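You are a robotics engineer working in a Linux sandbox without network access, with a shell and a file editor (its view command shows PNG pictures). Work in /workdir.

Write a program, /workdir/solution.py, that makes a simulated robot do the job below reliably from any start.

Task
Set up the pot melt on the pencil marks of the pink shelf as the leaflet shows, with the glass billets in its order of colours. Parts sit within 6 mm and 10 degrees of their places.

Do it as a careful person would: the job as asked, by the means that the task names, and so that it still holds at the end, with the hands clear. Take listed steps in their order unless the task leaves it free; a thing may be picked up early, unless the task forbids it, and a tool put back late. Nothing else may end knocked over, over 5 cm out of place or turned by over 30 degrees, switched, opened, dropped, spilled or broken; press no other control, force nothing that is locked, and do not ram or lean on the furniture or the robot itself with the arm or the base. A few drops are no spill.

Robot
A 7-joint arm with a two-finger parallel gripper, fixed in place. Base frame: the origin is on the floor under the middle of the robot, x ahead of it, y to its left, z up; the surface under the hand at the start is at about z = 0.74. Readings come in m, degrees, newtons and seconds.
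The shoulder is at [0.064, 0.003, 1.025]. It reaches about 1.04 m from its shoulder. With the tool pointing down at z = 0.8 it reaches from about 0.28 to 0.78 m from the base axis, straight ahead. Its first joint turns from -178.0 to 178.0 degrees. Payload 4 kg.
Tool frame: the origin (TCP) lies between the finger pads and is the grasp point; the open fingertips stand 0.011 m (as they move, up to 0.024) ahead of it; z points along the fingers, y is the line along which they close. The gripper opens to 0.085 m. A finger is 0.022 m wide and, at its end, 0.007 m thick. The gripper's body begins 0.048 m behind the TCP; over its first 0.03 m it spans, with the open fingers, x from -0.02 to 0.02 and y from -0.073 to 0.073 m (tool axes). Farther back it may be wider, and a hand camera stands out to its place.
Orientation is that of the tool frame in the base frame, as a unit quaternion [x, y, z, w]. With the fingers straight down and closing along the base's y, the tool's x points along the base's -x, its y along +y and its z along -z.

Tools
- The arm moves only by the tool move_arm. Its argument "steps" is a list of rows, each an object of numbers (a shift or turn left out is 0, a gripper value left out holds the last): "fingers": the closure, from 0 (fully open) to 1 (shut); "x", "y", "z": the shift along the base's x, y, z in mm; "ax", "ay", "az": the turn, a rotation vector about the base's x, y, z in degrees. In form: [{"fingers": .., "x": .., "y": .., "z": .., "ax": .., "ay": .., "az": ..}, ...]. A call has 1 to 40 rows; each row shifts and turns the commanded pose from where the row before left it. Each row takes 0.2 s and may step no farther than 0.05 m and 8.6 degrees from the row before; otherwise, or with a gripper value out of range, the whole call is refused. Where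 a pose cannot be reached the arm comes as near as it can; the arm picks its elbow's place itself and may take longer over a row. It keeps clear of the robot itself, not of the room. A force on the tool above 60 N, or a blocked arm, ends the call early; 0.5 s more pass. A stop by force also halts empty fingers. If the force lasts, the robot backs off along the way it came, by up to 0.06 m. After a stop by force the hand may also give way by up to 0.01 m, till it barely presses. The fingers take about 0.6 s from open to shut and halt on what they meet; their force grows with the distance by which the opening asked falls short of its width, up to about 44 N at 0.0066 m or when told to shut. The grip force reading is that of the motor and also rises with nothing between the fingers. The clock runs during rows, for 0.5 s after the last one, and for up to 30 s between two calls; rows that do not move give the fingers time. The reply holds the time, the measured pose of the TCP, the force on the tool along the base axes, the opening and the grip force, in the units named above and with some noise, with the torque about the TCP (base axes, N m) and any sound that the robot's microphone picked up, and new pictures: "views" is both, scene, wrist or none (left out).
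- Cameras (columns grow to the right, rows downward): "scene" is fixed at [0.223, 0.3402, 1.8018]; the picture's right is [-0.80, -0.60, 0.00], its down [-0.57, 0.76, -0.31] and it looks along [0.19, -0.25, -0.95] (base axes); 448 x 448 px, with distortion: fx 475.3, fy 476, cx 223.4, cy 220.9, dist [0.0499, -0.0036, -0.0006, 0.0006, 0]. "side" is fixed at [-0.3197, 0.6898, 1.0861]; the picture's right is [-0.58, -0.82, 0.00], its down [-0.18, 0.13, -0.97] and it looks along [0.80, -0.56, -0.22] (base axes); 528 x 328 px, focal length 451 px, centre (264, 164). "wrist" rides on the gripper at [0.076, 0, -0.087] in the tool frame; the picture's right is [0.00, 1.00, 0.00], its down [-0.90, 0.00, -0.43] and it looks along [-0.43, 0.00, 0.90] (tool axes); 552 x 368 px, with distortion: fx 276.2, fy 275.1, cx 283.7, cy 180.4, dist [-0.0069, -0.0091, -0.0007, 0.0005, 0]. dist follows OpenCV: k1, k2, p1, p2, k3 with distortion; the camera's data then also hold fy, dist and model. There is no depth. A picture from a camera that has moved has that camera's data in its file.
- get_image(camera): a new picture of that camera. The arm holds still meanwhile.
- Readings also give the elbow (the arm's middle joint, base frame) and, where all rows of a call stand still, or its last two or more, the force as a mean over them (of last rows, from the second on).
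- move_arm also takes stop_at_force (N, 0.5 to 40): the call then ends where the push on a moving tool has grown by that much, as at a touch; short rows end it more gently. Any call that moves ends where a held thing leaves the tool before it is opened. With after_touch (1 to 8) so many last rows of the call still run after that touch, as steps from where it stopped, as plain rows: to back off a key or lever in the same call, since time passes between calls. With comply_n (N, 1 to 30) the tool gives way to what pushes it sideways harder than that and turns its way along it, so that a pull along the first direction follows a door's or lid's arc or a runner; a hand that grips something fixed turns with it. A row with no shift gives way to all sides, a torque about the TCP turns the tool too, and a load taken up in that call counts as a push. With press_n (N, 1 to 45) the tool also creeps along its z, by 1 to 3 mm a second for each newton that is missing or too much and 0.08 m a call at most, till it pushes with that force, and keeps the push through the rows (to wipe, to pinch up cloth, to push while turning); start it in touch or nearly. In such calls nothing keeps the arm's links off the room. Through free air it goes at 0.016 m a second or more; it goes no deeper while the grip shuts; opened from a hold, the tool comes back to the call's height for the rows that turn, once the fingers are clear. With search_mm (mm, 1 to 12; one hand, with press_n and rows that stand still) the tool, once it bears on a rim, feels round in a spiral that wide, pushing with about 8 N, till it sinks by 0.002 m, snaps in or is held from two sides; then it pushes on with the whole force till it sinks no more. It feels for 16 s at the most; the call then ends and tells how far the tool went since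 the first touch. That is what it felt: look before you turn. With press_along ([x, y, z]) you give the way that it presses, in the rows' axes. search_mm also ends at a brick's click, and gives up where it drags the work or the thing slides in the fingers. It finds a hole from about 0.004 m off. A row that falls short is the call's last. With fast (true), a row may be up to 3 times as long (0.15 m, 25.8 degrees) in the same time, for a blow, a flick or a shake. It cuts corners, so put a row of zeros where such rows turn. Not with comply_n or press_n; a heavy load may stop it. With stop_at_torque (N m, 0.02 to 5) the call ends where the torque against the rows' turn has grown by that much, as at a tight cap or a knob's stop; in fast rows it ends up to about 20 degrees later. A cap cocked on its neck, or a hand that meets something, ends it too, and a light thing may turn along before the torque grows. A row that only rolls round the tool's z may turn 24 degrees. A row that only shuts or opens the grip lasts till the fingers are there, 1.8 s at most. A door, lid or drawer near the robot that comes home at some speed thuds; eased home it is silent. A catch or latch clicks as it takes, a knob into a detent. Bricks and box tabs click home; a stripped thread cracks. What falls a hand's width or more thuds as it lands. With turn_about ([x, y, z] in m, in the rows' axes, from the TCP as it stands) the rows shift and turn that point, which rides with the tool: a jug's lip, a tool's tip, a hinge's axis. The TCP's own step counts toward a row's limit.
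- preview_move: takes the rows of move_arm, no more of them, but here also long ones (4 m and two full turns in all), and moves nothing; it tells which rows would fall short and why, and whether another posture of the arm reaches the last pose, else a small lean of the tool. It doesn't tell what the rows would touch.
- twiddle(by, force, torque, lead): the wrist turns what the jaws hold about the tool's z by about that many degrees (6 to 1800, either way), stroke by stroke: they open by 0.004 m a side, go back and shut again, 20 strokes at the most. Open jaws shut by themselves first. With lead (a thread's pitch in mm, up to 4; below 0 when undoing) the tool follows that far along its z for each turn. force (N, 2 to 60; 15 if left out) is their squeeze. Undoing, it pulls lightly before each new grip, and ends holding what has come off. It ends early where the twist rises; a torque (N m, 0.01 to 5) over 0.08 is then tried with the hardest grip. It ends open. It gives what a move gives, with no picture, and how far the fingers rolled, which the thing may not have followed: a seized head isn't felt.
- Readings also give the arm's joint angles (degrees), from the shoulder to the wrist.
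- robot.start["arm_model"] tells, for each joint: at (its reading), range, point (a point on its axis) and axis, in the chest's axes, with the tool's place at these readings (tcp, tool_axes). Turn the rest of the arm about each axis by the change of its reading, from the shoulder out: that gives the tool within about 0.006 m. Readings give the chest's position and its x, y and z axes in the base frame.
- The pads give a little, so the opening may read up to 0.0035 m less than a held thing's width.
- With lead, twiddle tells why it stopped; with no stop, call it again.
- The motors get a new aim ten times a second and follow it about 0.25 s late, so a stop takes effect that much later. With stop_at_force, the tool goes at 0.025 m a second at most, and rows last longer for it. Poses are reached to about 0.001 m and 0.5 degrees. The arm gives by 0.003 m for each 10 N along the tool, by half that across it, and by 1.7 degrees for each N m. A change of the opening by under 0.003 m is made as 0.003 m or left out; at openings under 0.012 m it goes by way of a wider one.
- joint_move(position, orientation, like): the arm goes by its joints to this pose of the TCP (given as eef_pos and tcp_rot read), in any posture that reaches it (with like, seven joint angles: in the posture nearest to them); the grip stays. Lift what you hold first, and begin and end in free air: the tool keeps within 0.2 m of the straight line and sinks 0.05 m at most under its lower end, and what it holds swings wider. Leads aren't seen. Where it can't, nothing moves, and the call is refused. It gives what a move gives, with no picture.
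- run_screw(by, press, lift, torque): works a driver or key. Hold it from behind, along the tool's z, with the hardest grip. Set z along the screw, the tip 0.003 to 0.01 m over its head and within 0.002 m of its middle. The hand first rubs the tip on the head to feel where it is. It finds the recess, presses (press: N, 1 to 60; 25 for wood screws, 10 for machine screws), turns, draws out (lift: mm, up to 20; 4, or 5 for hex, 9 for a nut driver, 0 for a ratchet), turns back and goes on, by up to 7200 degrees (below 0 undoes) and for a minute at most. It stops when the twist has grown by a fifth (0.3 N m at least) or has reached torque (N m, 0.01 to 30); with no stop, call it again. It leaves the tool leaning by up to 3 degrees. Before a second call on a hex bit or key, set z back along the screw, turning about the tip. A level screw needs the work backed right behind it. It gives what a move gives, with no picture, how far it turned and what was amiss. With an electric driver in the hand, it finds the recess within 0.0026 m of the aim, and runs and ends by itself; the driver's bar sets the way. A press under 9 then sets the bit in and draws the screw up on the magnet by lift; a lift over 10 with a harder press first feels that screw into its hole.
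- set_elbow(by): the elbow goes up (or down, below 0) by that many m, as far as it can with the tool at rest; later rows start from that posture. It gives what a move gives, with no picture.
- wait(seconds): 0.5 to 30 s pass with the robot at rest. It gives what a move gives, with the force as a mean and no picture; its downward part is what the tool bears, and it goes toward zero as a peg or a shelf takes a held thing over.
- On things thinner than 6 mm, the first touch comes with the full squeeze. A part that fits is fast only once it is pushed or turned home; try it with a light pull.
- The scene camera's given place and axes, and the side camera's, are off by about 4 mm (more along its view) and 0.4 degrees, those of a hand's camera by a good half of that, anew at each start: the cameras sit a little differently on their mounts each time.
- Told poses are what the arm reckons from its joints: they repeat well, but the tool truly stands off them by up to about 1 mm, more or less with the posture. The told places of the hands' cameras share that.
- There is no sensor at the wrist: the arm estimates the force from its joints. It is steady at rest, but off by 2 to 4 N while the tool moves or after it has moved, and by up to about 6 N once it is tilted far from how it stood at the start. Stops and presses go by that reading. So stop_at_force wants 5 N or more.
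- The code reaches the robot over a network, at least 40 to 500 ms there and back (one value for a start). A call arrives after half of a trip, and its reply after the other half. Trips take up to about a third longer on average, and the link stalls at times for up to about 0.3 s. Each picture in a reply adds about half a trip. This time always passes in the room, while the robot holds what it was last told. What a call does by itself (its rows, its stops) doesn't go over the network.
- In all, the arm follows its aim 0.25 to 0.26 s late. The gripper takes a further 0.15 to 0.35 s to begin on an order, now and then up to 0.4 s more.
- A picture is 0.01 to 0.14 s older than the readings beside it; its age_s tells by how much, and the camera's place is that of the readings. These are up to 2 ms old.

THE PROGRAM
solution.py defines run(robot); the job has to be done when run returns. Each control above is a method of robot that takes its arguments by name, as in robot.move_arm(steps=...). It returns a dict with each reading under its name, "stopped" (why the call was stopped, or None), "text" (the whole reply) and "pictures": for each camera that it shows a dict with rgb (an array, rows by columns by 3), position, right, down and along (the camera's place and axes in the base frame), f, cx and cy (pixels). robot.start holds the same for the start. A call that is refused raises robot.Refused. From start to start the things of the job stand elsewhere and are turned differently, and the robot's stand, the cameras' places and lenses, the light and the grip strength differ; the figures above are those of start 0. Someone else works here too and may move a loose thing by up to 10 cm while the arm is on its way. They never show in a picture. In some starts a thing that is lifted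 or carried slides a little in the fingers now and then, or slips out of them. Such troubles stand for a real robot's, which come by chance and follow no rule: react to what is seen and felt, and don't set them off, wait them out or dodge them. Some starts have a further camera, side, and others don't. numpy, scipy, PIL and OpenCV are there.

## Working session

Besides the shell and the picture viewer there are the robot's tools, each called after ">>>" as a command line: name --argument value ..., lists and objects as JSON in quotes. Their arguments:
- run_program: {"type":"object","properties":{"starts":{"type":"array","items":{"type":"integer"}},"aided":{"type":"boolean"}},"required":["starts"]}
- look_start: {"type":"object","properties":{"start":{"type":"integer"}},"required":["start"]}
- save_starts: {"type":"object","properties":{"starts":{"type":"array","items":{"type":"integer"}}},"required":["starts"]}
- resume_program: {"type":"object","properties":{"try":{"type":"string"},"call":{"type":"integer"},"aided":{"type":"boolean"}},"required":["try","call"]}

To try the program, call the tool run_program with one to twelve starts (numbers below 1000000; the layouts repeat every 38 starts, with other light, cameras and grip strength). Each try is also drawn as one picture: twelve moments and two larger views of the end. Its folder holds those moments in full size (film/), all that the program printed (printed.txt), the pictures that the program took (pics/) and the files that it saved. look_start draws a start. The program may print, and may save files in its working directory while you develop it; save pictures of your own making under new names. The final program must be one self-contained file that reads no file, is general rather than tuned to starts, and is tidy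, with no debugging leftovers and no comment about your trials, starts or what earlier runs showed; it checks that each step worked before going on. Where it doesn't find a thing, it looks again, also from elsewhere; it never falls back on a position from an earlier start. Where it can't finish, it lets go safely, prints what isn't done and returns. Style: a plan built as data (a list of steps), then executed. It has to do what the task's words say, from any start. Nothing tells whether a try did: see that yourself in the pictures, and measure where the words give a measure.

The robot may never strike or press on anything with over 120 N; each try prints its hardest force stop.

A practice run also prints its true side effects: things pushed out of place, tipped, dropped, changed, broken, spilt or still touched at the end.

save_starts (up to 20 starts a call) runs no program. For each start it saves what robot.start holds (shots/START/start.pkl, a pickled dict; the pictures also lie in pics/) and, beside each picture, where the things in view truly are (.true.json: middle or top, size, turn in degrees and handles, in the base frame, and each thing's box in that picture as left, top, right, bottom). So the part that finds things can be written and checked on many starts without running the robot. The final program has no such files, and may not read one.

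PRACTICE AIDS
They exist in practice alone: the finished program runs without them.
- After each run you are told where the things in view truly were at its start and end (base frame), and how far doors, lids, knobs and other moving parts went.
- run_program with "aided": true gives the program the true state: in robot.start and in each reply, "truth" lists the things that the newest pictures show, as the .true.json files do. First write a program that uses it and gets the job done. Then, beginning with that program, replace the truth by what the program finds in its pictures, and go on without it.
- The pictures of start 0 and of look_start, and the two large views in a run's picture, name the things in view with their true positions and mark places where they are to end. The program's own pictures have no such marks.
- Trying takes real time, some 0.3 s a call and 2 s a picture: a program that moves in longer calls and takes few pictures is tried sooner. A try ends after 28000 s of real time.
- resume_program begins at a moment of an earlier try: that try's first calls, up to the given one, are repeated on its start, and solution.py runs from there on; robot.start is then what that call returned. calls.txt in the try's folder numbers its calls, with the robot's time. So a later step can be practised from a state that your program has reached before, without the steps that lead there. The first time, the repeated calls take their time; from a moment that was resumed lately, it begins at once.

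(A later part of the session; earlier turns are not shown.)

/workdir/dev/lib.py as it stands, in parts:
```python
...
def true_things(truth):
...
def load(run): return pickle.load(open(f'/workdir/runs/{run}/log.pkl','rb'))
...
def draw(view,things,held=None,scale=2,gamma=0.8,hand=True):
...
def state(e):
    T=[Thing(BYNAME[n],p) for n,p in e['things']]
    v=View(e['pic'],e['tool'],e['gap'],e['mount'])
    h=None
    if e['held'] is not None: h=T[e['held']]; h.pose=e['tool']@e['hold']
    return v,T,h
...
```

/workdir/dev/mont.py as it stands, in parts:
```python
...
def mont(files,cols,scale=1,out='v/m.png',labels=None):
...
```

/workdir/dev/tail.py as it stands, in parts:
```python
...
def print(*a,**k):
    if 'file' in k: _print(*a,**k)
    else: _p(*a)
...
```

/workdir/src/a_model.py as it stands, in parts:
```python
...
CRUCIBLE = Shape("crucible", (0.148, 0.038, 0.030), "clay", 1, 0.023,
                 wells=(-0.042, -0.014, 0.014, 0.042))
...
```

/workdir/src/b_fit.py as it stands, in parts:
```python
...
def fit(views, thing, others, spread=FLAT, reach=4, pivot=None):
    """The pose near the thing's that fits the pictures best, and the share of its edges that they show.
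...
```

View /workdir/v/a.png

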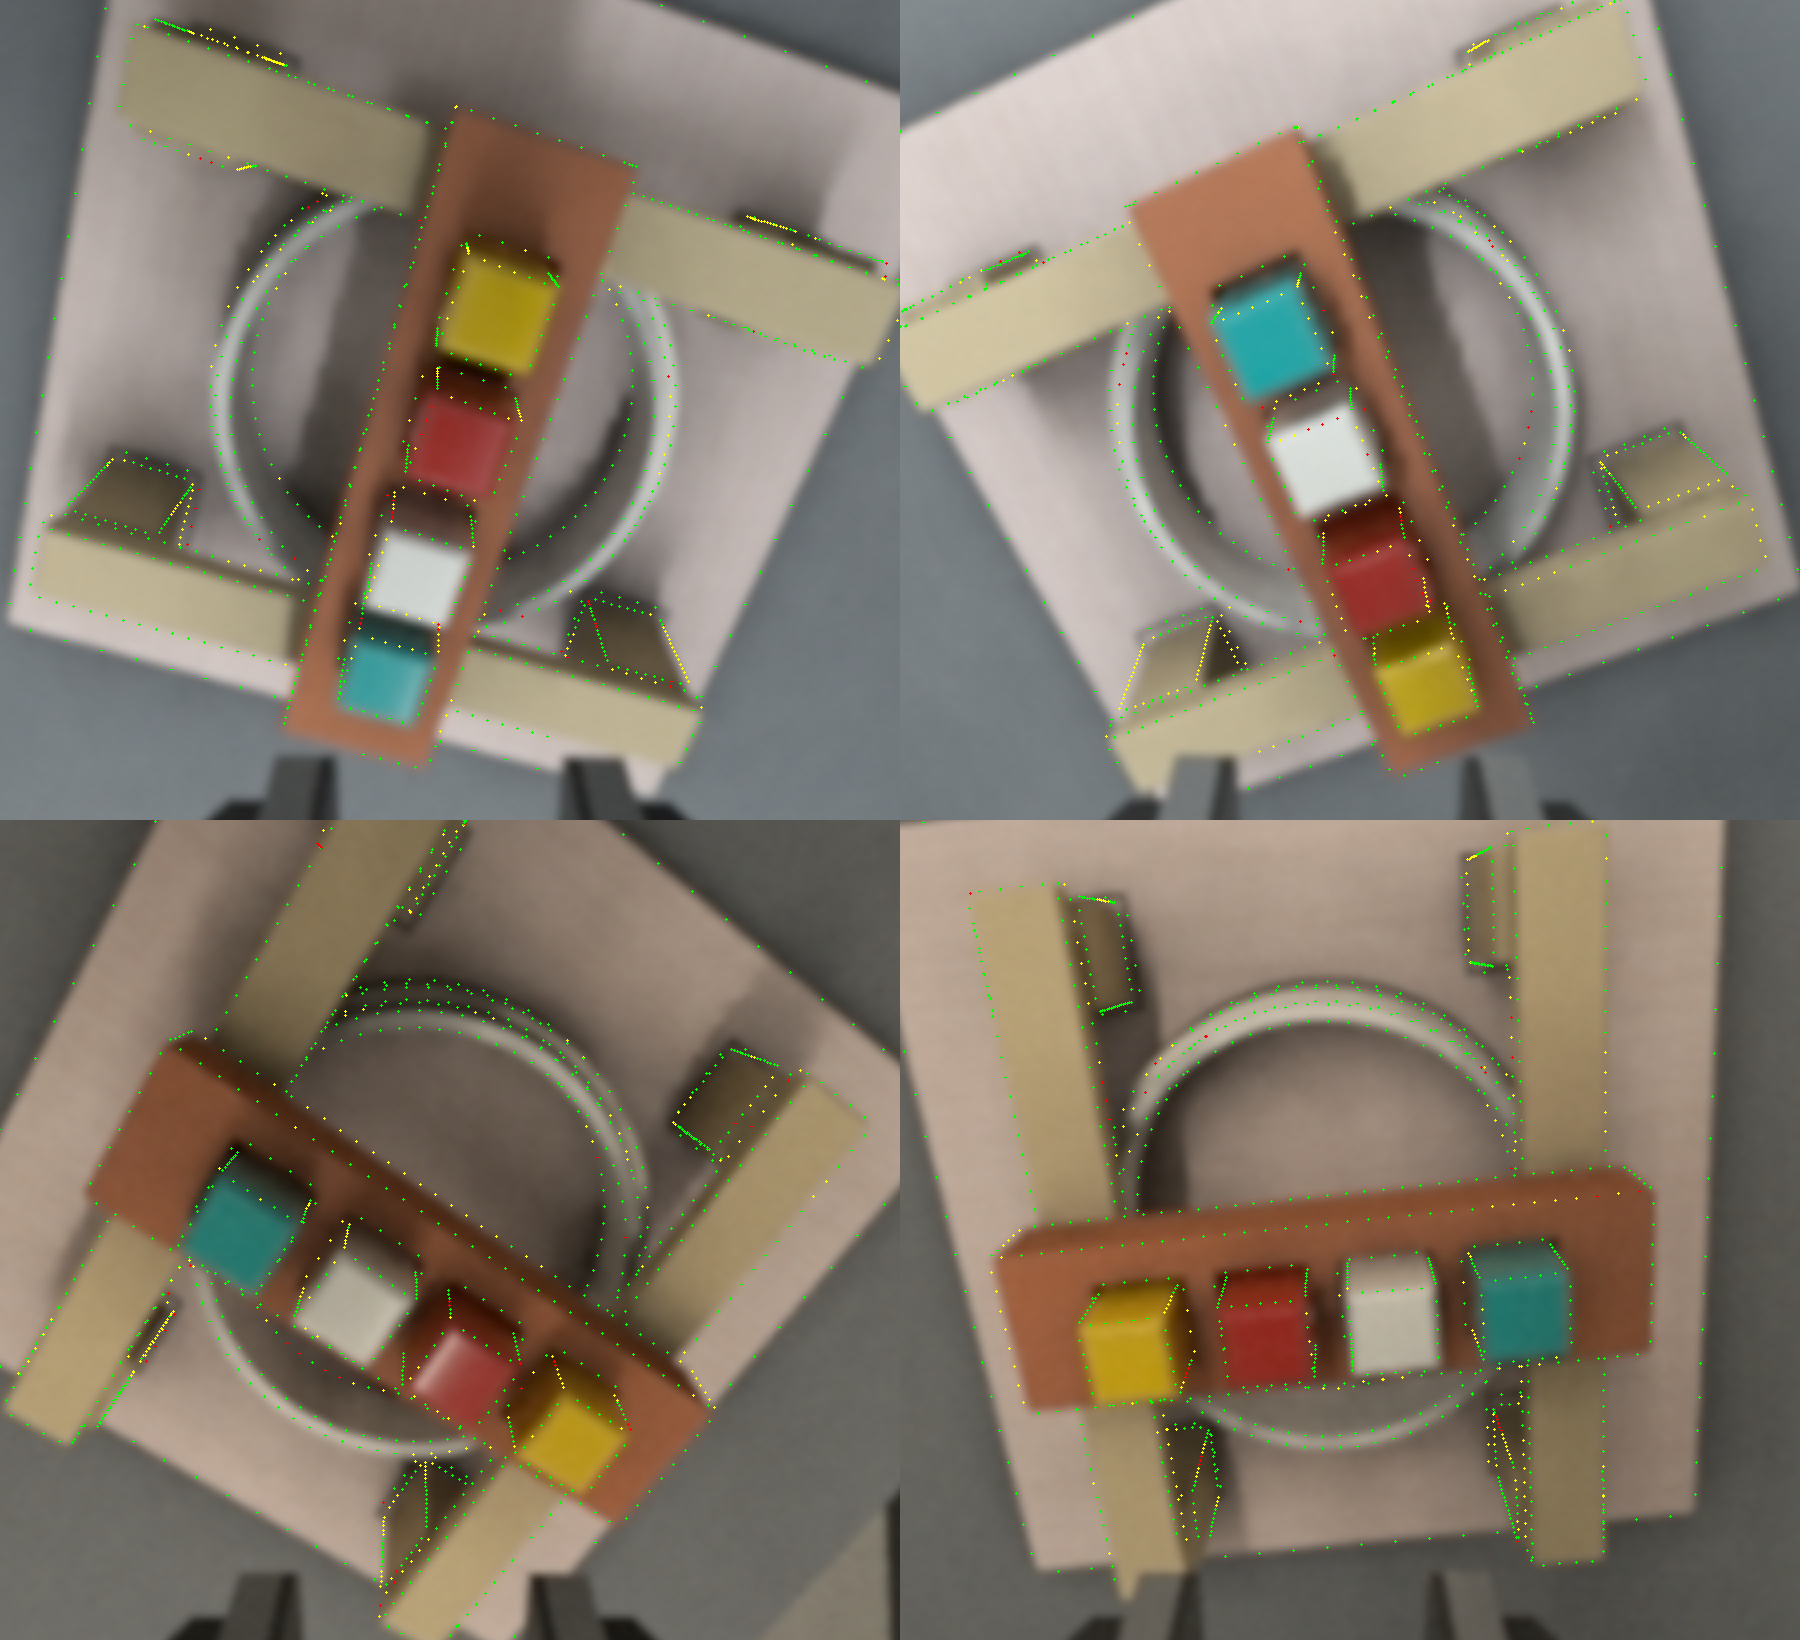

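```bash
cd /workdir/dev; cat > t_.py <<'EOF'
from lib import *
L=load('030_start213'); ims=[]; I=(55,56,57,58,61,62)
for i in I:
    v,T,h=state(L[i]); c=[t for t in T if t.shape is CRUCIBLE][0]; tr=[t for t in true_things(L[i]['truth']) if t.shape is CRUCIBLE][0]
    ims.append(draw(v,[c]+([h] if h and h is not c else []),h,scale=1.5))
    o=[t for t in T if t is not c]
    print(i,(c.pose-tr.pose)[:3,3]*1000,fit([v],c,o)[1],fit([v],tr,o)[1])
mont(ims,2,1,'/workdir/v/a.png',I)
EOF
python t_.py
```

```text
55 [-1.19  3.86  0.  ] 0.7051922985035316 0.9620082630424237
56 [2.81 3.95 0.  ] 0.5777397090459756 0.9423935099405774
57 [0.46 5.78 1.44] 0.44824160342190783 0.8660877494600036
58 [-0.3   5.33  0.  ] 0.653277386911447 0.9636069711911082
61 [-0.05  6.96  0.  ] 0.681702189471387 0.9509151745783408
62 [-0.47  7.11  0.  ] 0.6634618558281355 0.9733896974631002
```

View /workdir/v/a.png

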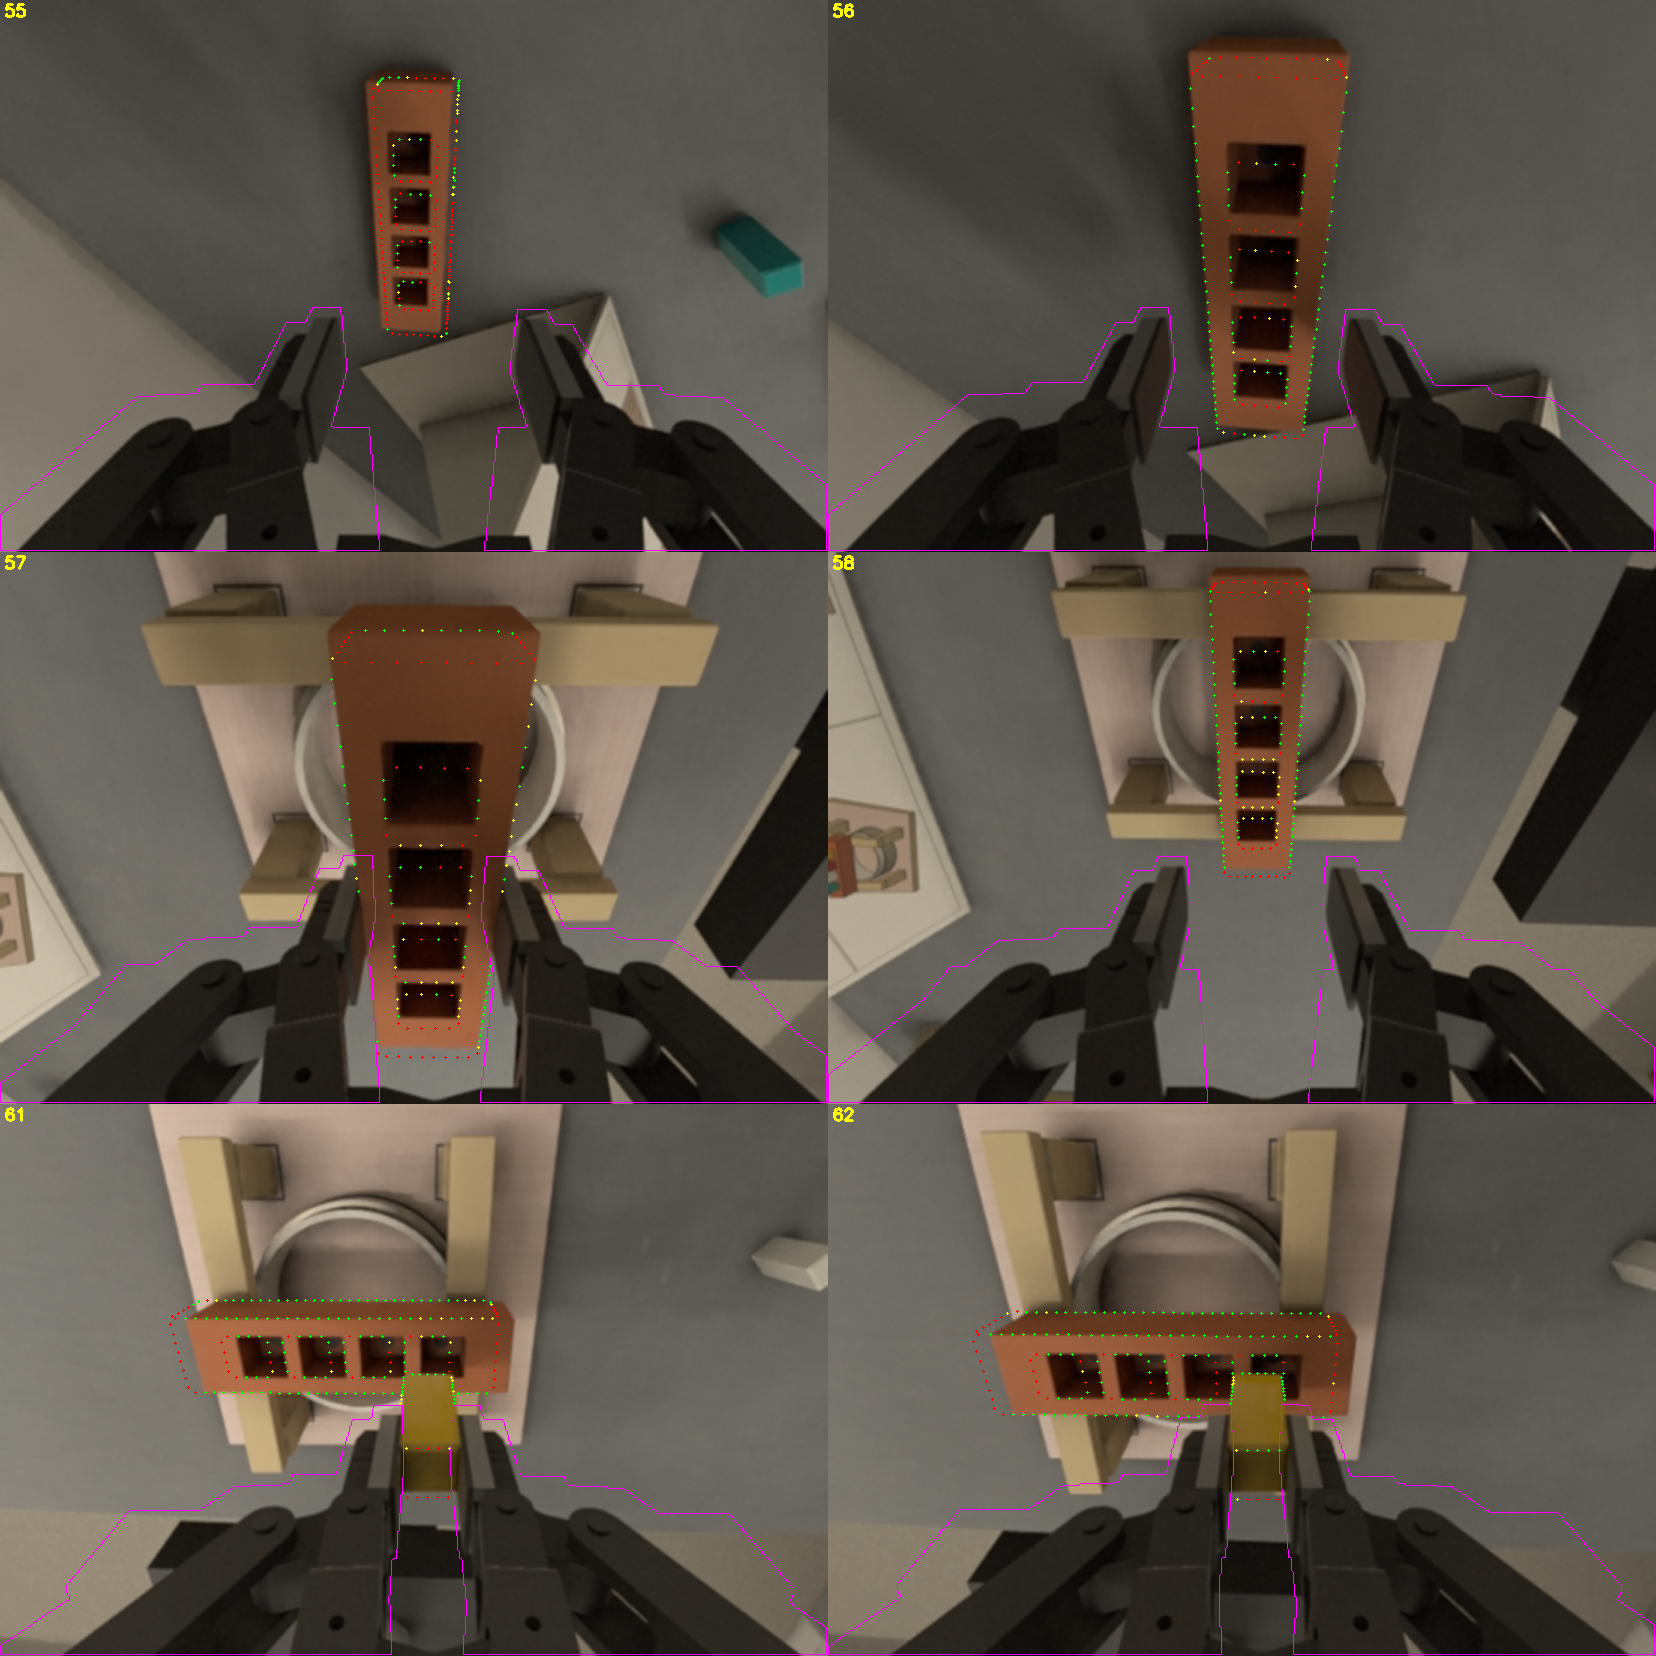

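```bash
cd /workdir && wc -l src/*.py && cat build.sh && cat src/a_model.py
```

```text
  279 src/a_model.py
  236 src/b_find.py
  289 src/b_fit.py
  144 src/b_scene.py
  242 src/c_arm.py
  434 src/d_job.py
 1624 total
#!/bin/bash
cd /workdir
python - "$@" <<'PY'
import sys
parts=[open(f'src/{f}.py').read().strip('\n') for f in ('a_model','b_fit','b_find','b_scene','c_arm','d_job')]+[open(f).read().strip('\n') for f in sys.argv[1:]]
open('solution.py','w').write('\n\n\n'.join(parts)+'\n')
PY
python -m py_compile solution.py && rm -rf __pycache__; wc -l solution.py
"""Set up a pot melt on the pencil marks of the pink shelf, as its leaflet shows.

The parts are found by fitting their known shapes to pictures from the wrist camera.
The job is a list of steps (build_plan); Job.execute works through it, and looks at
each part again after it has been set down. Lengths are in m, angles in radians.
"""
import contextlib
import itertools
from dataclasses import dataclass
from functools import lru_cache, partial

import cv2
import numpy as np
from scipy.optimize import linear_sum_assignment
from scipy.spatial.transform import Rotation

TABLE_Z = 0.74
STAND_RADIUS, WORK_RADIUS = 0.2, 1.1
BODY_AXIS = np.array([-0.05, 0.0])   # the robot's body lies within STAND_RADIUS of this
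UP = np.array([0.0, 0.0, 1.0])
DEG = np.pi / 180


class Setback(Exception):
    """An action did not work out; the job looks again and retries."""


# ---------------------------------------------------------------- the parts and the plan

@dataclass(frozen=True)
class Shape:
    name: str
    size: tuple
    colour: str
    count: int = 1
    grip_depth: float = 0.0   # how far below its top the fingertips go
    wall: float = 0.0         # wall thickness of a ring; 0 for a box
    wells: tuple = ()         # places of the square wells along its x

    @property
    def half(self):
        return np.array(self.size) / 2


WELL_WIDTH, WELL_DEPTH = 0.021, 0.023
MARK_RADIUS, MARK_WIDTH = 0.066, 0.029
MARKS = [(x, y) for y in (-0.078, 0.078) for x in (-0.060, 0.060)]
LEAFLET_LEAN = 30 * DEG
PLAN_VIEW, PLAN_SCALE = (0.101, -0.115, 0.005), 0.3   # the leaflet's picture "from above"
INK_TINTS = {"teal": (-0.85, 0.0), "white": (0.0, 0.0), "red": (0.9, 0.0), "yellow": (0.2, 0.9)}

SHELF = Shape("shelf", (0.230, 0.230, 0.014), "pink")
LEAFLET = Shape("leaflet", (0.421, 0.321, 0.010), "white")
RING = Shape("steel ring", (0.130, 0.130, 0.025), "steel", 1, 0.020, wall=0.003)
LINER = Shape("fibre liner", (0.122, 0.122, 0.038), "white", 1, 0.0105, wall=0.004)
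PROP = Shape("prop", (0.025, 0.025, 0.050), "tan", 4, 0.028)
BAR = Shape("bridge bar", (0.020, 0.185, 0.012), "tan", 2, 0.010)
CRUCIBLE = Shape("crucible", (0.148, 0.038, 0.030), "clay", 1, 0.023,
                 wells=(-0.042, -0.014, 0.014, 0.042))
BILLETS = {colour: Shape(colour + " billet", (0.018, 0.018, 0.048), colour, 1, 0.019)
           for colour in INK_TINTS}
LARGE, SMALL = [CRUCIBLE, BAR, LINER, RING], [PROP, *BILLETS.values()]
PARTS = LARGE + SMALL


@dataclass(eq=False)
class Thing:
    shape: Shape
    pose: np.ndarray


@dataclass(eq=False)
class Step:
    label: str
    shape: Shape
    place: tuple              # middle of its underside, from the middle of the shelf's top
    socket: "Step" = None     # the step whose part it goes into
    part: Thing = None        # the thing that has been set there

    def is_open(self):
        return not self.socket or bool(self.socket.part)

    def in_well(self):
        return bool(self.socket and self.socket.shape.wells)


def build_plan(colours):
    """The leaflet's steps; colours are the billets' from left to right."""
    ring = Step("ring on the circle", RING, (0, 0, 0))
    plan = [ring, Step("liner in the ring", LINER, (0, 0, 0), ring)]
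    plan += [Step(f"prop on square {n}", PROP, (x, y, 0)) for n, (x, y) in enumerate(MARKS, 1)]
    level = PROP.size[2]
    plan += [Step(f"bar {n} on its props", BAR, (x, 0, level))
             for n, (x, _) in enumerate(MARKS[:2], 1)]
    level += BAR.size[2]
    crucible = Step("crucible across the bars", CRUCIBLE, (0, 0, level))
    level += CRUCIBLE.size[2] - WELL_DEPTH
    wells = list(zip(colours, CRUCIBLE.wells))
    return plan + [crucible] + [
        Step(f"{colour} billet in its well", BILLETS[colour], (x, 0, level), crucible)
        for colour, x in reversed(wells)]


# ---------------------------------------------------------------- geometry

def turn(vector):
    return Rotation.from_rotvec(vector).as_matrix()


def turn_vector(matrix):
    return Rotation.from_matrix(matrix[:3, :3]).as_rotvec()


def frame(position=(0, 0, 0), axes=np.eye(3)):
    pose = np.eye(4)
    pose[:3, :3], pose[:3, 3] = axes, position
    return pose


TURN_OVER = frame(axes=np.diag([1.0, -1.0, -1.0]))


def moved(pose, shift):
    return frame(pose[:3, 3] + shift, pose[:3, :3])


def apply(pose, points):
    return points @ pose[:3, :3].T + pose[:3, 3]


def local(pose, points):
    return (points - pose[:3, 3]) @ pose[:3, :3]


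def unit(vectors):
    return vectors / np.maximum(np.linalg.norm(vectors, axis=-1, keepdims=True), 1e-12)


def apart(a, b):
    """Distance and angle between two poses."""
    cosine = (np.trace(a[:3, :3].T @ b[:3, :3]) - 1) / 2
    return np.linalg.norm(a[:3, 3] - b[:3, 3]), np.arccos(np.clip(cosine, -1, 1))


@lru_cache(None)
def symmetries(shape):
    """The turns that leave a shape looking the same."""
    if shape.wall:
        return [frame(axes=turn(UP * a * DEG)) @ flip for a in range(0, 360, 10) for flip in (frame(), TURN_OVER)]
    turns = np.rint(Rotation.create_group("O").as_matrix())
    return [frame(axes=r) for r in turns
            if np.allclose(np.abs(r) @ shape.half, shape.half) and (r[2, 2] > 0 or not shape.wells)]


def misfit(shape, pose, goal):
    """Distance and angle between two poses of a shape, but for its symmetries."""
    return min((apart(pose @ s, goal) for s in symmetries(shape)), key=lambda m: m[1])


@lru_cache(None)
def stances(shape):
    """The turns from upright to the ways in which a shape can rest; a long box's last is on its end."""
    if shape in SMALL:
        return [np.eye(3), turn((np.pi / 2, 0, 0))]
    if shape in (BAR, CRUCIBLE):
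        along_y = turn(UP * np.pi / 2 * (shape.size[0] > shape.size[1]))
        return [np.eye(3), turn((0, np.pi / 2, 0)) @ along_y, turn((np.pi / 2, 0, 0)) @ along_y]
    return [np.eye(3)]


def is_upright(thing):
    return any((thing.pose @ s)[2, 2] > 0.5 for s in symmetries(thing.shape))


def is_on_end(thing):
    return not thing.shape.wall and abs(thing.pose[2, np.argmax(thing.shape.size)]) > 0.7


def half_height(shape, pose):
    if shape.wall:
        return shape.half[0] * np.hypot(*pose[2, :2]) + shape.half[2] * abs(pose[2, 2])
    return np.abs(pose[2, :3]) @ shape.half


def box_distance(excess):
    return np.linalg.norm(np.maximum(excess, 0), axis=-1) + np.minimum(excess.max(axis=-1), 0)


def distance(thing, points):
    """Signed distance of points from a thing's surface."""
    shape, p = thing.shape, local(thing.pose, points)
    if shape is LEAFLET:   # with the stand behind the board
        return box_distance(np.abs(p + (0, 0, 0.1)) - shape.half - (0, 0, 0.1))
    if shape.wall:
        radial = np.abs(np.hypot(p[..., 0], p[..., 1]) - shape.half[0] + shape.wall / 2)
        return box_distance(np.stack([radial - shape.wall / 2, np.abs(p[..., 2]) - shape.half[2]], -1))
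    result = box_distance(np.abs(p) - shape.half)
    for x in shape.wells:
        well = np.abs(p - (x, 0, shape.half[2])) - (WELL_WIDTH / 2, WELL_WIDTH / 2, WELL_DEPTH)
        result = np.maximum(result, -box_distance(well))
    return result


def clearance(points, things, limit=0.05):
    """The least distance from the points to any of the things, up to the limit."""
    low, high = points.min(axis=0), points.max(axis=0)
    for thing in things:
        centre = thing.pose[:3, 3]
        extent = np.abs(thing.pose[:3, :3]) @ thing.shape.half + limit
        if thing.shape is LEAFLET:
            extent = extent + (0.15, 0.15, 0)
        if np.all(centre + extent > low) and np.all(centre - extent < high):
            near = points[np.all(np.abs(points - centre) < extent, axis=1)]
            if len(near):
                limit = min(limit, distance(thing, near).min())
                if limit <= 0:
                    break
    return limit


def box_surface(low, high, spacing):
    ticks = [np.linspace(a, b, int(np.ceil((b - a) / spacing)) + 1) for a, b in zip(low, high)]
    points = np.stack(np.meshgrid(*ticks), -1).reshape(-1, 3)
    return points[np.any(np.isclose(points, low) | np.isclose(points, high), axis=1)]


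def circle(count):
    angles = np.arange(count) * 2 * np.pi / count
    return np.stack([np.cos(angles), np.sin(angles), np.zeros(count)], -1)


@lru_cache(None)
def surface(shape):
    if shape.wall:
        return np.concatenate([circle(48) * shape.half[0] + UP * z * shape.half[2] for z in (-1, 0, 1)])
    return box_surface(-shape.half, shape.half, 0.01)


# ---------------------------------------------------------------- the hand

FULL_GAP = 0.085
PAD_HALF_WIDTH = 0.011


def tip_reach(gap):
    """How far the fingertips stand ahead of the TCP; they swing on links."""
    return np.sqrt(0.0567 ** 2 - (gap / 2 - 0.0052) ** 2) - 0.0326


def finger_boxes(gap):
    """Pads, finger backs and links as boxes (low, high corner) in the tool frame."""
    y, z = gap / 2, tip_reach(gap)
    one = [((-PAD_HALF_WIDTH, y, z - 0.038), (PAD_HALF_WIDTH, y + 0.007, z)),
           ((-0.009, y + 0.007, z - 0.040), (0.009, y + 0.0135, z - 0.005)),
           ((-0.014, y + 0.001, z - 0.058), (0.014, y + 0.022, z - 0.038)),
           ((-0.012, y + 0.020, z - 0.062), (0.012, y + 0.036, z - 0.042)),
           ((-0.020, min(y, 0.012), -0.048), (0.020, max(y + 0.030, 0.056), z - 0.056))]
    return one + [((lo[0], -hi[1], lo[2]), (hi[0], -lo[1], hi[2])) for lo, hi in one]


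def link_corners(gap):
    """Corners round the outer link of the finger on the tool's +y side."""
    y, z = gap / 2, tip_reach(gap)
    return np.array([(x, *yz) for x in (-0.014, 0.014) for yz in (
        (y + 0.020, z - 0.041), (y + 0.034, z - 0.042), (0.072, -0.068), (0.060, -0.080), (0.030, -0.060))])


HAND_BOXES = [((-0.020, -0.073, -0.100), (0.020, 0.073, -0.048)),    # body with the knuckles
              ((-0.054, -0.020, -0.124), (-0.020, 0.020, -0.084)),   # plug
              ((0.040, -0.046, -0.165), (0.100, 0.046, -0.084)),     # camera
              ((-0.044, -0.044, -0.355), (0.044, 0.044, -0.100))]    # wrist


@lru_cache(None)
def hand_points(gap):
    return np.concatenate([box_surface(lo, hi, 0.007) for lo, hi in finger_boxes(gap)]
                          + [box_surface(lo, hi, 0.02) for lo, hi in HAND_BOXES])
```

```bash
cd /workdir && cat src/b_fit.py
```

```text
# ---------------------------------------------------------------- fitting shapes to pictures

class View:
    """A picture from the wrist camera; mount corrects the camera's told pose."""

    def __init__(self, picture, tool, gap, mount):
        axes = np.stack([picture[key] for key in ("right", "down", "along")], 1)
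        self.told = frame(picture["position"], Rotation.from_matrix(axes).as_matrix())
        self.pose = self.told @ mount
        self.focal = np.array([picture["f"], picture.get("fy", picture["f"])])
        self.centre = np.array([picture["cx"], picture["cy"]])
        self.dist = np.array(picture.get("dist", np.zeros(5)), float)
        self.image = cv2.GaussianBlur(picture["rgb"].astype(np.float32), (0, 0), 0.7)
        self.size = np.array(self.image.shape[1::-1])
        self.grain = np.median(np.linalg.norm(self.image[:, 1:] - self.image[:, :-1], axis=2)) / np.sqrt(3)
        self.tool, self.gap = tool, gap
        hand = np.zeros(self.image.shape[:2], np.uint8)
        for low, high in finger_boxes(gap):
            self.paint(hand, apply(tool, box_surface(low, high, 1.0)))
        for side in (1, -1):
            self.paint(hand, apply(tool, link_corners(gap) * (1, side, 1)))
        self.hand = cv2.dilate(hand, np.ones((5, 5), np.uint8))

    @property
    def eye(self):
        return self.pose[:3, 3]

    def through_lens(self, slopes):
        x, y = slopes[..., 0], slopes[..., 1]
        k1, k2, p1, p2, k3 = self.dist
        r2 = np.minimum(x * x + y * y, 2)
        radial = 1 + r2 * (k1 + r2 * (k2 + r2 * k3))
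        return np.stack([x * radial + 2 * p1 * x * y + p2 * (r2 + 2 * x * x),
                         y * radial + 2 * p2 * x * y + p1 * (r2 + 2 * y * y)], -1) * self.focal + self.centre

    def project(self, points):
        p = local(self.pose, points)
        return self.through_lens(np.clip(p[..., :2] / np.maximum(p[..., 2:], 1e-3), -2, 2))

    def scale(self, point):
        """Pixels for each m at a point."""
        return self.focal[0] / max(local(self.pose, point)[2], 0.05)

    def on_level(self, pixels, height):
        """Where the rays through the pixels come down to a height."""
        slopes = (pixels - self.centre) / self.focal
        for _ in range(3):
            slopes = slopes + (pixels - self.through_lens(slopes)) / self.focal
        rays = np.c_[slopes, np.ones(len(slopes))] @ self.pose[:3, :3].T
        return self.eye + rays * ((height - self.eye[2]) / np.minimum(rays[:, 2], -0.05))[:, None]

    def inside(self, pixels, border=0):
        return np.all((pixels >= border) & (pixels <= self.size - 1 - border), axis=-1)

    def lookup(self, mask, pixels):
        index = np.clip(np.rint(pixels).astype(int), 0, self.size - 1)
        return mask[index[..., 1], index[..., 0]]

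    def sample(self, pixels):
        """Colours at an array (rows, columns, 2) of pixel positions."""
        return cv2.remap(self.image, pixels.astype(np.float32), None, cv2.INTER_CUBIC,
                         borderMode=cv2.BORDER_REPLICATE)

    def paint(self, mask, points):
        """Fill the outline of the points into a mask."""
        cv2.fillConvexPoly(mask, cv2.convexHull(np.rint(self.project(points)).astype(np.int32)), 1)

    def visible(self, points, things, held=False):
        """Which points lie in the picture and are hidden neither by the things nor by the hand."""
        pixels = self.project(points)
        clear = self.inside(pixels, 3)
        covered = self.lookup(self.hand, pixels) > 0
        if held:   # between the pads, only what lies in front of the point hides it
            eye, p = local(self.tool, self.eye), local(self.tool, points)
            covered &= np.any([crosses_box(eye, p, np.subtract(low, 0.0015), np.add(high, 0.0015))
                               for low, high in finger_boxes(self.gap)], 0) \
                | (np.abs(p[:, 1]) > self.gap / 2 + 0.004)
        clear &= ~covered
        for thing in things:
            clear[clear] = ~hides(thing, self.eye, points[clear])
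        return clear


def crosses_box(eye, points, low, high):
    rays = points - eye
    rays[np.abs(rays) < 1e-9] = 1e-9
    a, b = (low - eye) / rays, (high - eye) / rays
    return np.maximum(np.minimum(a, b).max(axis=1), 0) < np.minimum(np.maximum(a, b).min(axis=1), 1)


def hides(thing, eye, points, skin=2e-4):
    """Whether the thing lies between the eye and each of the points."""
    shape, eye, points = thing.shape, local(thing.pose, eye), local(thing.pose, points)
    half = shape.half - skin
    if not shape.wall:
        return crosses_box(eye, points, -half, half)
    rays = points - eye
    ends = (np.array([[-half[2]], [half[2]]]) - eye[2]) / np.where(np.abs(rays[:, 2]) < 1e-9, 1e-9, rays[:, 2])
    first, last = np.maximum(ends.min(axis=0), 0), np.minimum(ends.max(axis=0), 1)
    nearest = np.clip(-rays[:, :2] @ eye[:2] / np.maximum((rays[:, :2] ** 2).sum(axis=1), 1e-12), first, last)
    radii = [np.linalg.norm(eye[:2] + rays[:, :2] * t[:, None], axis=1) for t in (nearest, first, last)]
    return (first < last) & (radii[0] < half[0]) & (np.maximum(*radii[1:]) > half[0] - shape.wall + 2 * skin)


def segment(a, b, spacing, inset):
    """Points and directions along a line, kept away from its ends."""
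    a, b = np.array(a, float), np.array(b, float)
    length = np.linalg.norm(b - a)
    steps = np.linspace(inset, length - inset, max(int(length / spacing), 2))[:, None]
    return np.hstack([a + steps * (b - a) / length, np.tile((b - a) / length, (len(steps), 1))])


def rectangle(centre, half, spacing, inset=0.003):
    corners = [np.add(centre, (x * half[0], y * half[1], 0)) for x, y in ((-1, -1), (1, -1), (1, 1), (-1, 1))]
    return np.vstack([segment(a, b, spacing, inset) for a, b in zip(corners, corners[1:] + corners[:1])])


def hoop(radius, height, count):
    points = circle(count)
    return np.hstack([points * radius + UP * height, np.cross(UP, points)])


def box_edges(half, spacing, inset):
    edges = [rectangle(UP * z, half, spacing, inset) for z in (half[2], -half[2])]
    return np.vstack(edges + [segment(half * (x, y, -1), half * (x, y, 1), spacing, min(inset, half[2] / 2))
                              for x in (-1, 1) for y in (-1, 1)])


@lru_cache(None)
def contours(shape):
    """Points on a shape's edges and on its drawn lines: rows of position, direction, is-line."""
    half, lines = shape.half, np.zeros((0, 6))
    if shape is SHELF:
        edges = rectangle(UP * half[2], half, 0.012, 0.008)
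        lines = np.vstack([hoop(MARK_RADIUS, half[2], 60)] + [
            rectangle((x, y, half[2]), (MARK_WIDTH / 2,) * 2, 0.006, 0.005) for x, y in MARKS])
    elif shape is LEAFLET:
        edges = np.vstack([rectangle(UP * half[2], half, 0.008, 0.008),
                           rectangle(PLAN_VIEW, SHELF.half * PLAN_SCALE, 0.004)])
    elif shape.wall:
        edges = np.vstack([hoop(half[0] - inward, z, 72)
                           for inward in (0, shape.wall) for z in (half[2], -half[2])])
    else:
        edges = np.vstack([box_edges(half, 0.003 if max(half) < 0.03 else 0.0045, 0.003)] + [
            rectangle((x, 0, half[2]), (WELL_WIDTH / 2,) * 2, 0.005) for x in shape.wells])
    return np.hstack([np.vstack([edges, lines]), (np.arange(len(edges) + len(lines)) >= len(edges))[:, None]])


@dataclass
class Match:
    """Model points and the edges that the picture shows next to them."""
    points: np.ndarray
    slope: np.ndarray         # pixels across the edge for each m that the point moves
    offset: np.ndarray        # pixels from the point to the edge
    weight: np.ndarray        # 0 where there is no edge
    share: float              # how much of the shape's outline is in sight
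    votes: np.ndarray = None  # how much each point counts toward the support

    def rows(self, pivot):
        """Pixels across the edges for shifts along and turns about the pivot's axes."""
        arms = np.cross(self.points - pivot[:3, 3], self.slope)
        return np.hstack([self.slope @ pivot[:3, :3], arms @ pivot[:3, :3]])

    @property
    def support(self):
        on_edge = (self.weight > 0) * np.exp(-(self.offset / 1.2) ** 4)
        return np.average(on_edge, weights=self.votes) if len(on_edge) else 0.0


def match(view, thing, others, reach, held=False):
    """Look up to reach pixels to either side of each visible model point for its edge."""
    model = contours(thing.shape)
    points, along = apply(thing.pose, model[:, :3]), model[:, 3:6] @ thing.pose[:3, :3].T
    facing = ~hides(thing, view.eye, points)
    keep = facing & view.visible(points, others, held)
    if not keep.any():
        return Match(np.zeros((0, 3)), np.zeros((0, 3)), np.zeros(0), np.zeros(0), 0.0)
    points, along, is_line = points[keep], along[keep], model[keep, 6] > 0
    pixels = view.project(points)
    motion = np.stack([(view.project(points + 1e-4 * axis) - pixels) / 1e-4 for axis in np.eye(3)], -1)
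    tangent = unit(np.einsum("nij,nj->ni", motion, along))
    normal = tangent[:, ::-1] * (1, -1)
    steps = np.arange(-2 * reach - 5, 2 * reach + 6) / 2
    line = pixels[:, None] + steps[None, :, None] * normal[:, None]
    profile = sum(view.sample(line + side * tangent[:, None]) for side in (-1.2, 0, 1.2)) / 3
    level = profile.mean(axis=2)
    rise = np.linalg.norm(profile[:, 5:-3] - profile[:, 3:-5], axis=2) / np.sqrt(3)
    dip = (np.minimum(level[:, 8:], level[:, :-8]) + (level[:, 8:] + level[:, :-8]) / 2) / 2 - level[:, 4:-4]
    strength = (np.where(is_line[:, None], dip / 2, rise) - view.grain) / (level[:, 4:-4] + 25)
    left, mid, right = strength[:, :-2], strength[:, 1:-1], strength[:, 2:]
    steps = steps[5:-5]
    peaks = (mid >= left) & (mid > right) & (mid > 0.009)
    merit = peaks * np.minimum(mid, 0.08) * np.exp(-(steps / reach) ** 2 * 1.5)
    best = merit.argmax(axis=1)
    a, b, c = (values[np.arange(len(best)), best] for values in (left, mid, right))
    offset = steps[best] + np.clip((a - c) / np.minimum(a - 2 * b + c, -1e-9), -1, 1) / 4
    weight = (merit.max(axis=1) > 0) * np.clip(b / 0.06, 0, 1)
    votes = None
    if thing.shape is BAR or held and not thing.shape.wall:   # only its few short edges show a shift along it
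        short = np.abs(along @ (view.tool[:3, 1] if held else thing.pose[:3, 0])) > 0.7
        votes = np.where(short, 1 / max(short.sum(), 4), 1 / max((~short).sum(), 1))
    return Match(points, np.einsum("ni,nij->nj", normal, motion), offset, weight, keep.sum() / facing.sum(), votes)


def solve(matches, rows, spread, so_far, width):
    """One robust least-squares step, with a prior of that spread about the first guess."""
    offset = np.concatenate([m.offset for m in matches])
    weight = np.concatenate([m.weight for m in matches])
    scaled, step = np.vstack(rows) * spread, np.zeros(len(spread))
    pull = so_far / np.maximum(spread, 1e-12)
    for _ in range(4):
        w = weight / (1 + ((offset - scaled @ step) / width) ** 2) ** 2
        step = np.linalg.solve((scaled.T * w) @ scaled + np.eye(len(spread)), (scaled.T * w) @ offset - pull)
    return step * spread


def nudged(pose, pivot, step):
    return pivot @ frame(step[:3], turn(step[3:])) @ np.linalg.inv(pivot) @ pose


# How far a pose may be off: shifts along and turns about three axes.
STILL = np.array([0.0005, 0.0005, 0, 0, 0, 0.005])
FLAT = np.array([0.005, 0.005, 0, 0, 0, 0.2])
FREE = np.array([0.01, 0.01, 0.005, 0.15, 0.15, 0.3])
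LEVEL = np.array([0.002, 0.002, 0.002, 0, 0, 0])
HELD_BOX = np.array([0.0003, 0.0003, 0.001, 0.015, 0.01, 0.01])
HELD_RING = np.array([0.002, 0.0007, 0.006, 0.04, 0.1, 0.04])


def fit(views, thing, others, spread=FLAT, reach=4, pivot=None):
    """The pose near the thing's that fits the pictures best, and the share of its edges that they show.

    With a pivot the thing is held, and the spread counts along and about the pivot's axes.
    """
    fitted, so_far, held = Thing(thing.shape, thing.pose), np.zeros(6), pivot is not None
    for span in (reach, reach, max(reach // 2, 2), 2, 2):
        found = [match(view, fitted, others, span, held) for view in views]
        centre = pivot if held else frame(fitted.pose[:3, 3])
        step = solve(found, [m.rows(centre) for m in found], spread, so_far, span / 2)
        fitted.pose, so_far = nudged(fitted.pose, centre, step), so_far + step
    found = [match(view, fitted, others, 2, held) for view in views]
    return fitted.pose, np.average([m.support for m in found], weights=[m.share + 1e-6 for m in found])


def best_fit(views, shape, guesses, odds, others, spread=FLAT, pivot=None):
    """The best of the fits from several guesses; each guess's odds count toward the choice."""
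    fits = [(fit(views, Thing(shape, guess), others, spread, 4, pivot), bonus)
            for guess, bonus in zip(guesses, odds) if bonus > max(odds) - 0.6]
    return max(fits, key=lambda entry: entry[0][1] + entry[1])[0]


def is_turned_over(views, thing, others):
    """Whether the wells show on the face opposite theirs, or fail to show on their own."""
    shown = [sum(len(found.points) * (found.support - 0.4)
                 for found in (match(view, Thing(thing.shape, pose), others, 2) for view in views))
             for pose in (thing.pose, thing.pose @ TURN_OVER)]
    return shown[1] > shown[0] + 8


def fit_resting(views, thing, others):
    """Fit a thing as it stands; a large one may also turn out to lean on its neighbour."""
    shape = thing.shape
    shifts = (0, 0.005, -0.005, 0.01, -0.01) if shape is BAR and not is_on_end(thing) else (0,)
    guesses = [thing.pose @ frame((0, y, 0)) for y in shifts]
    pose, support = best_fit(views, shape, guesses, [-0.1 * bool(y) for y in shifts], others)
    if shape.wells and is_turned_over(views, Thing(shape, pose), others):
        pose, support = fit(views, Thing(shape, pose @ TURN_OVER), others)
    if support < 0.55 and shape in LARGE and clearance(apply(pose, surface(shape)) + UP * 0.003, others) < 0:
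        leaning, better = fit(views, Thing(shape, pose), others, FREE, 6)
        if better > max(support + 0.15, 0.6):
            return leaning, better
    return pose, support


def calibrate(views, shelf, others):
    """Fit the hand camera's mount and the shelf's pose to views of the shelf from several places."""
    mount, so_far = np.eye(4), np.zeros(12)
    spread = np.r_[4 * FLAT, 0.004, 0.004, 0.007, [0.01] * 3]
    shelf.pose[2, 3] = TABLE_Z + SHELF.half[2]
    for span in (9, 9, 5, 3, 2, 2):
        found = [match(view, shelf, others, span) for view in views]
        centre = frame(shelf.pose[:3, 3])
        rows = [np.hstack([m.rows(centre), -m.rows(view.pose)]) for m, view in zip(found, views)]
        step = solve(found, rows, spread, so_far, span / 2)
        shelf.pose, so_far = nudged(shelf.pose, centre, step[:6]), so_far + step
        mount = mount @ frame(step[6:9], turn(step[9:]))
        for view in views:
            view.pose = view.told @ mount
    return mount, np.average([m.support for m in found], weights=[m.share + 1e-6 for m in found])
```

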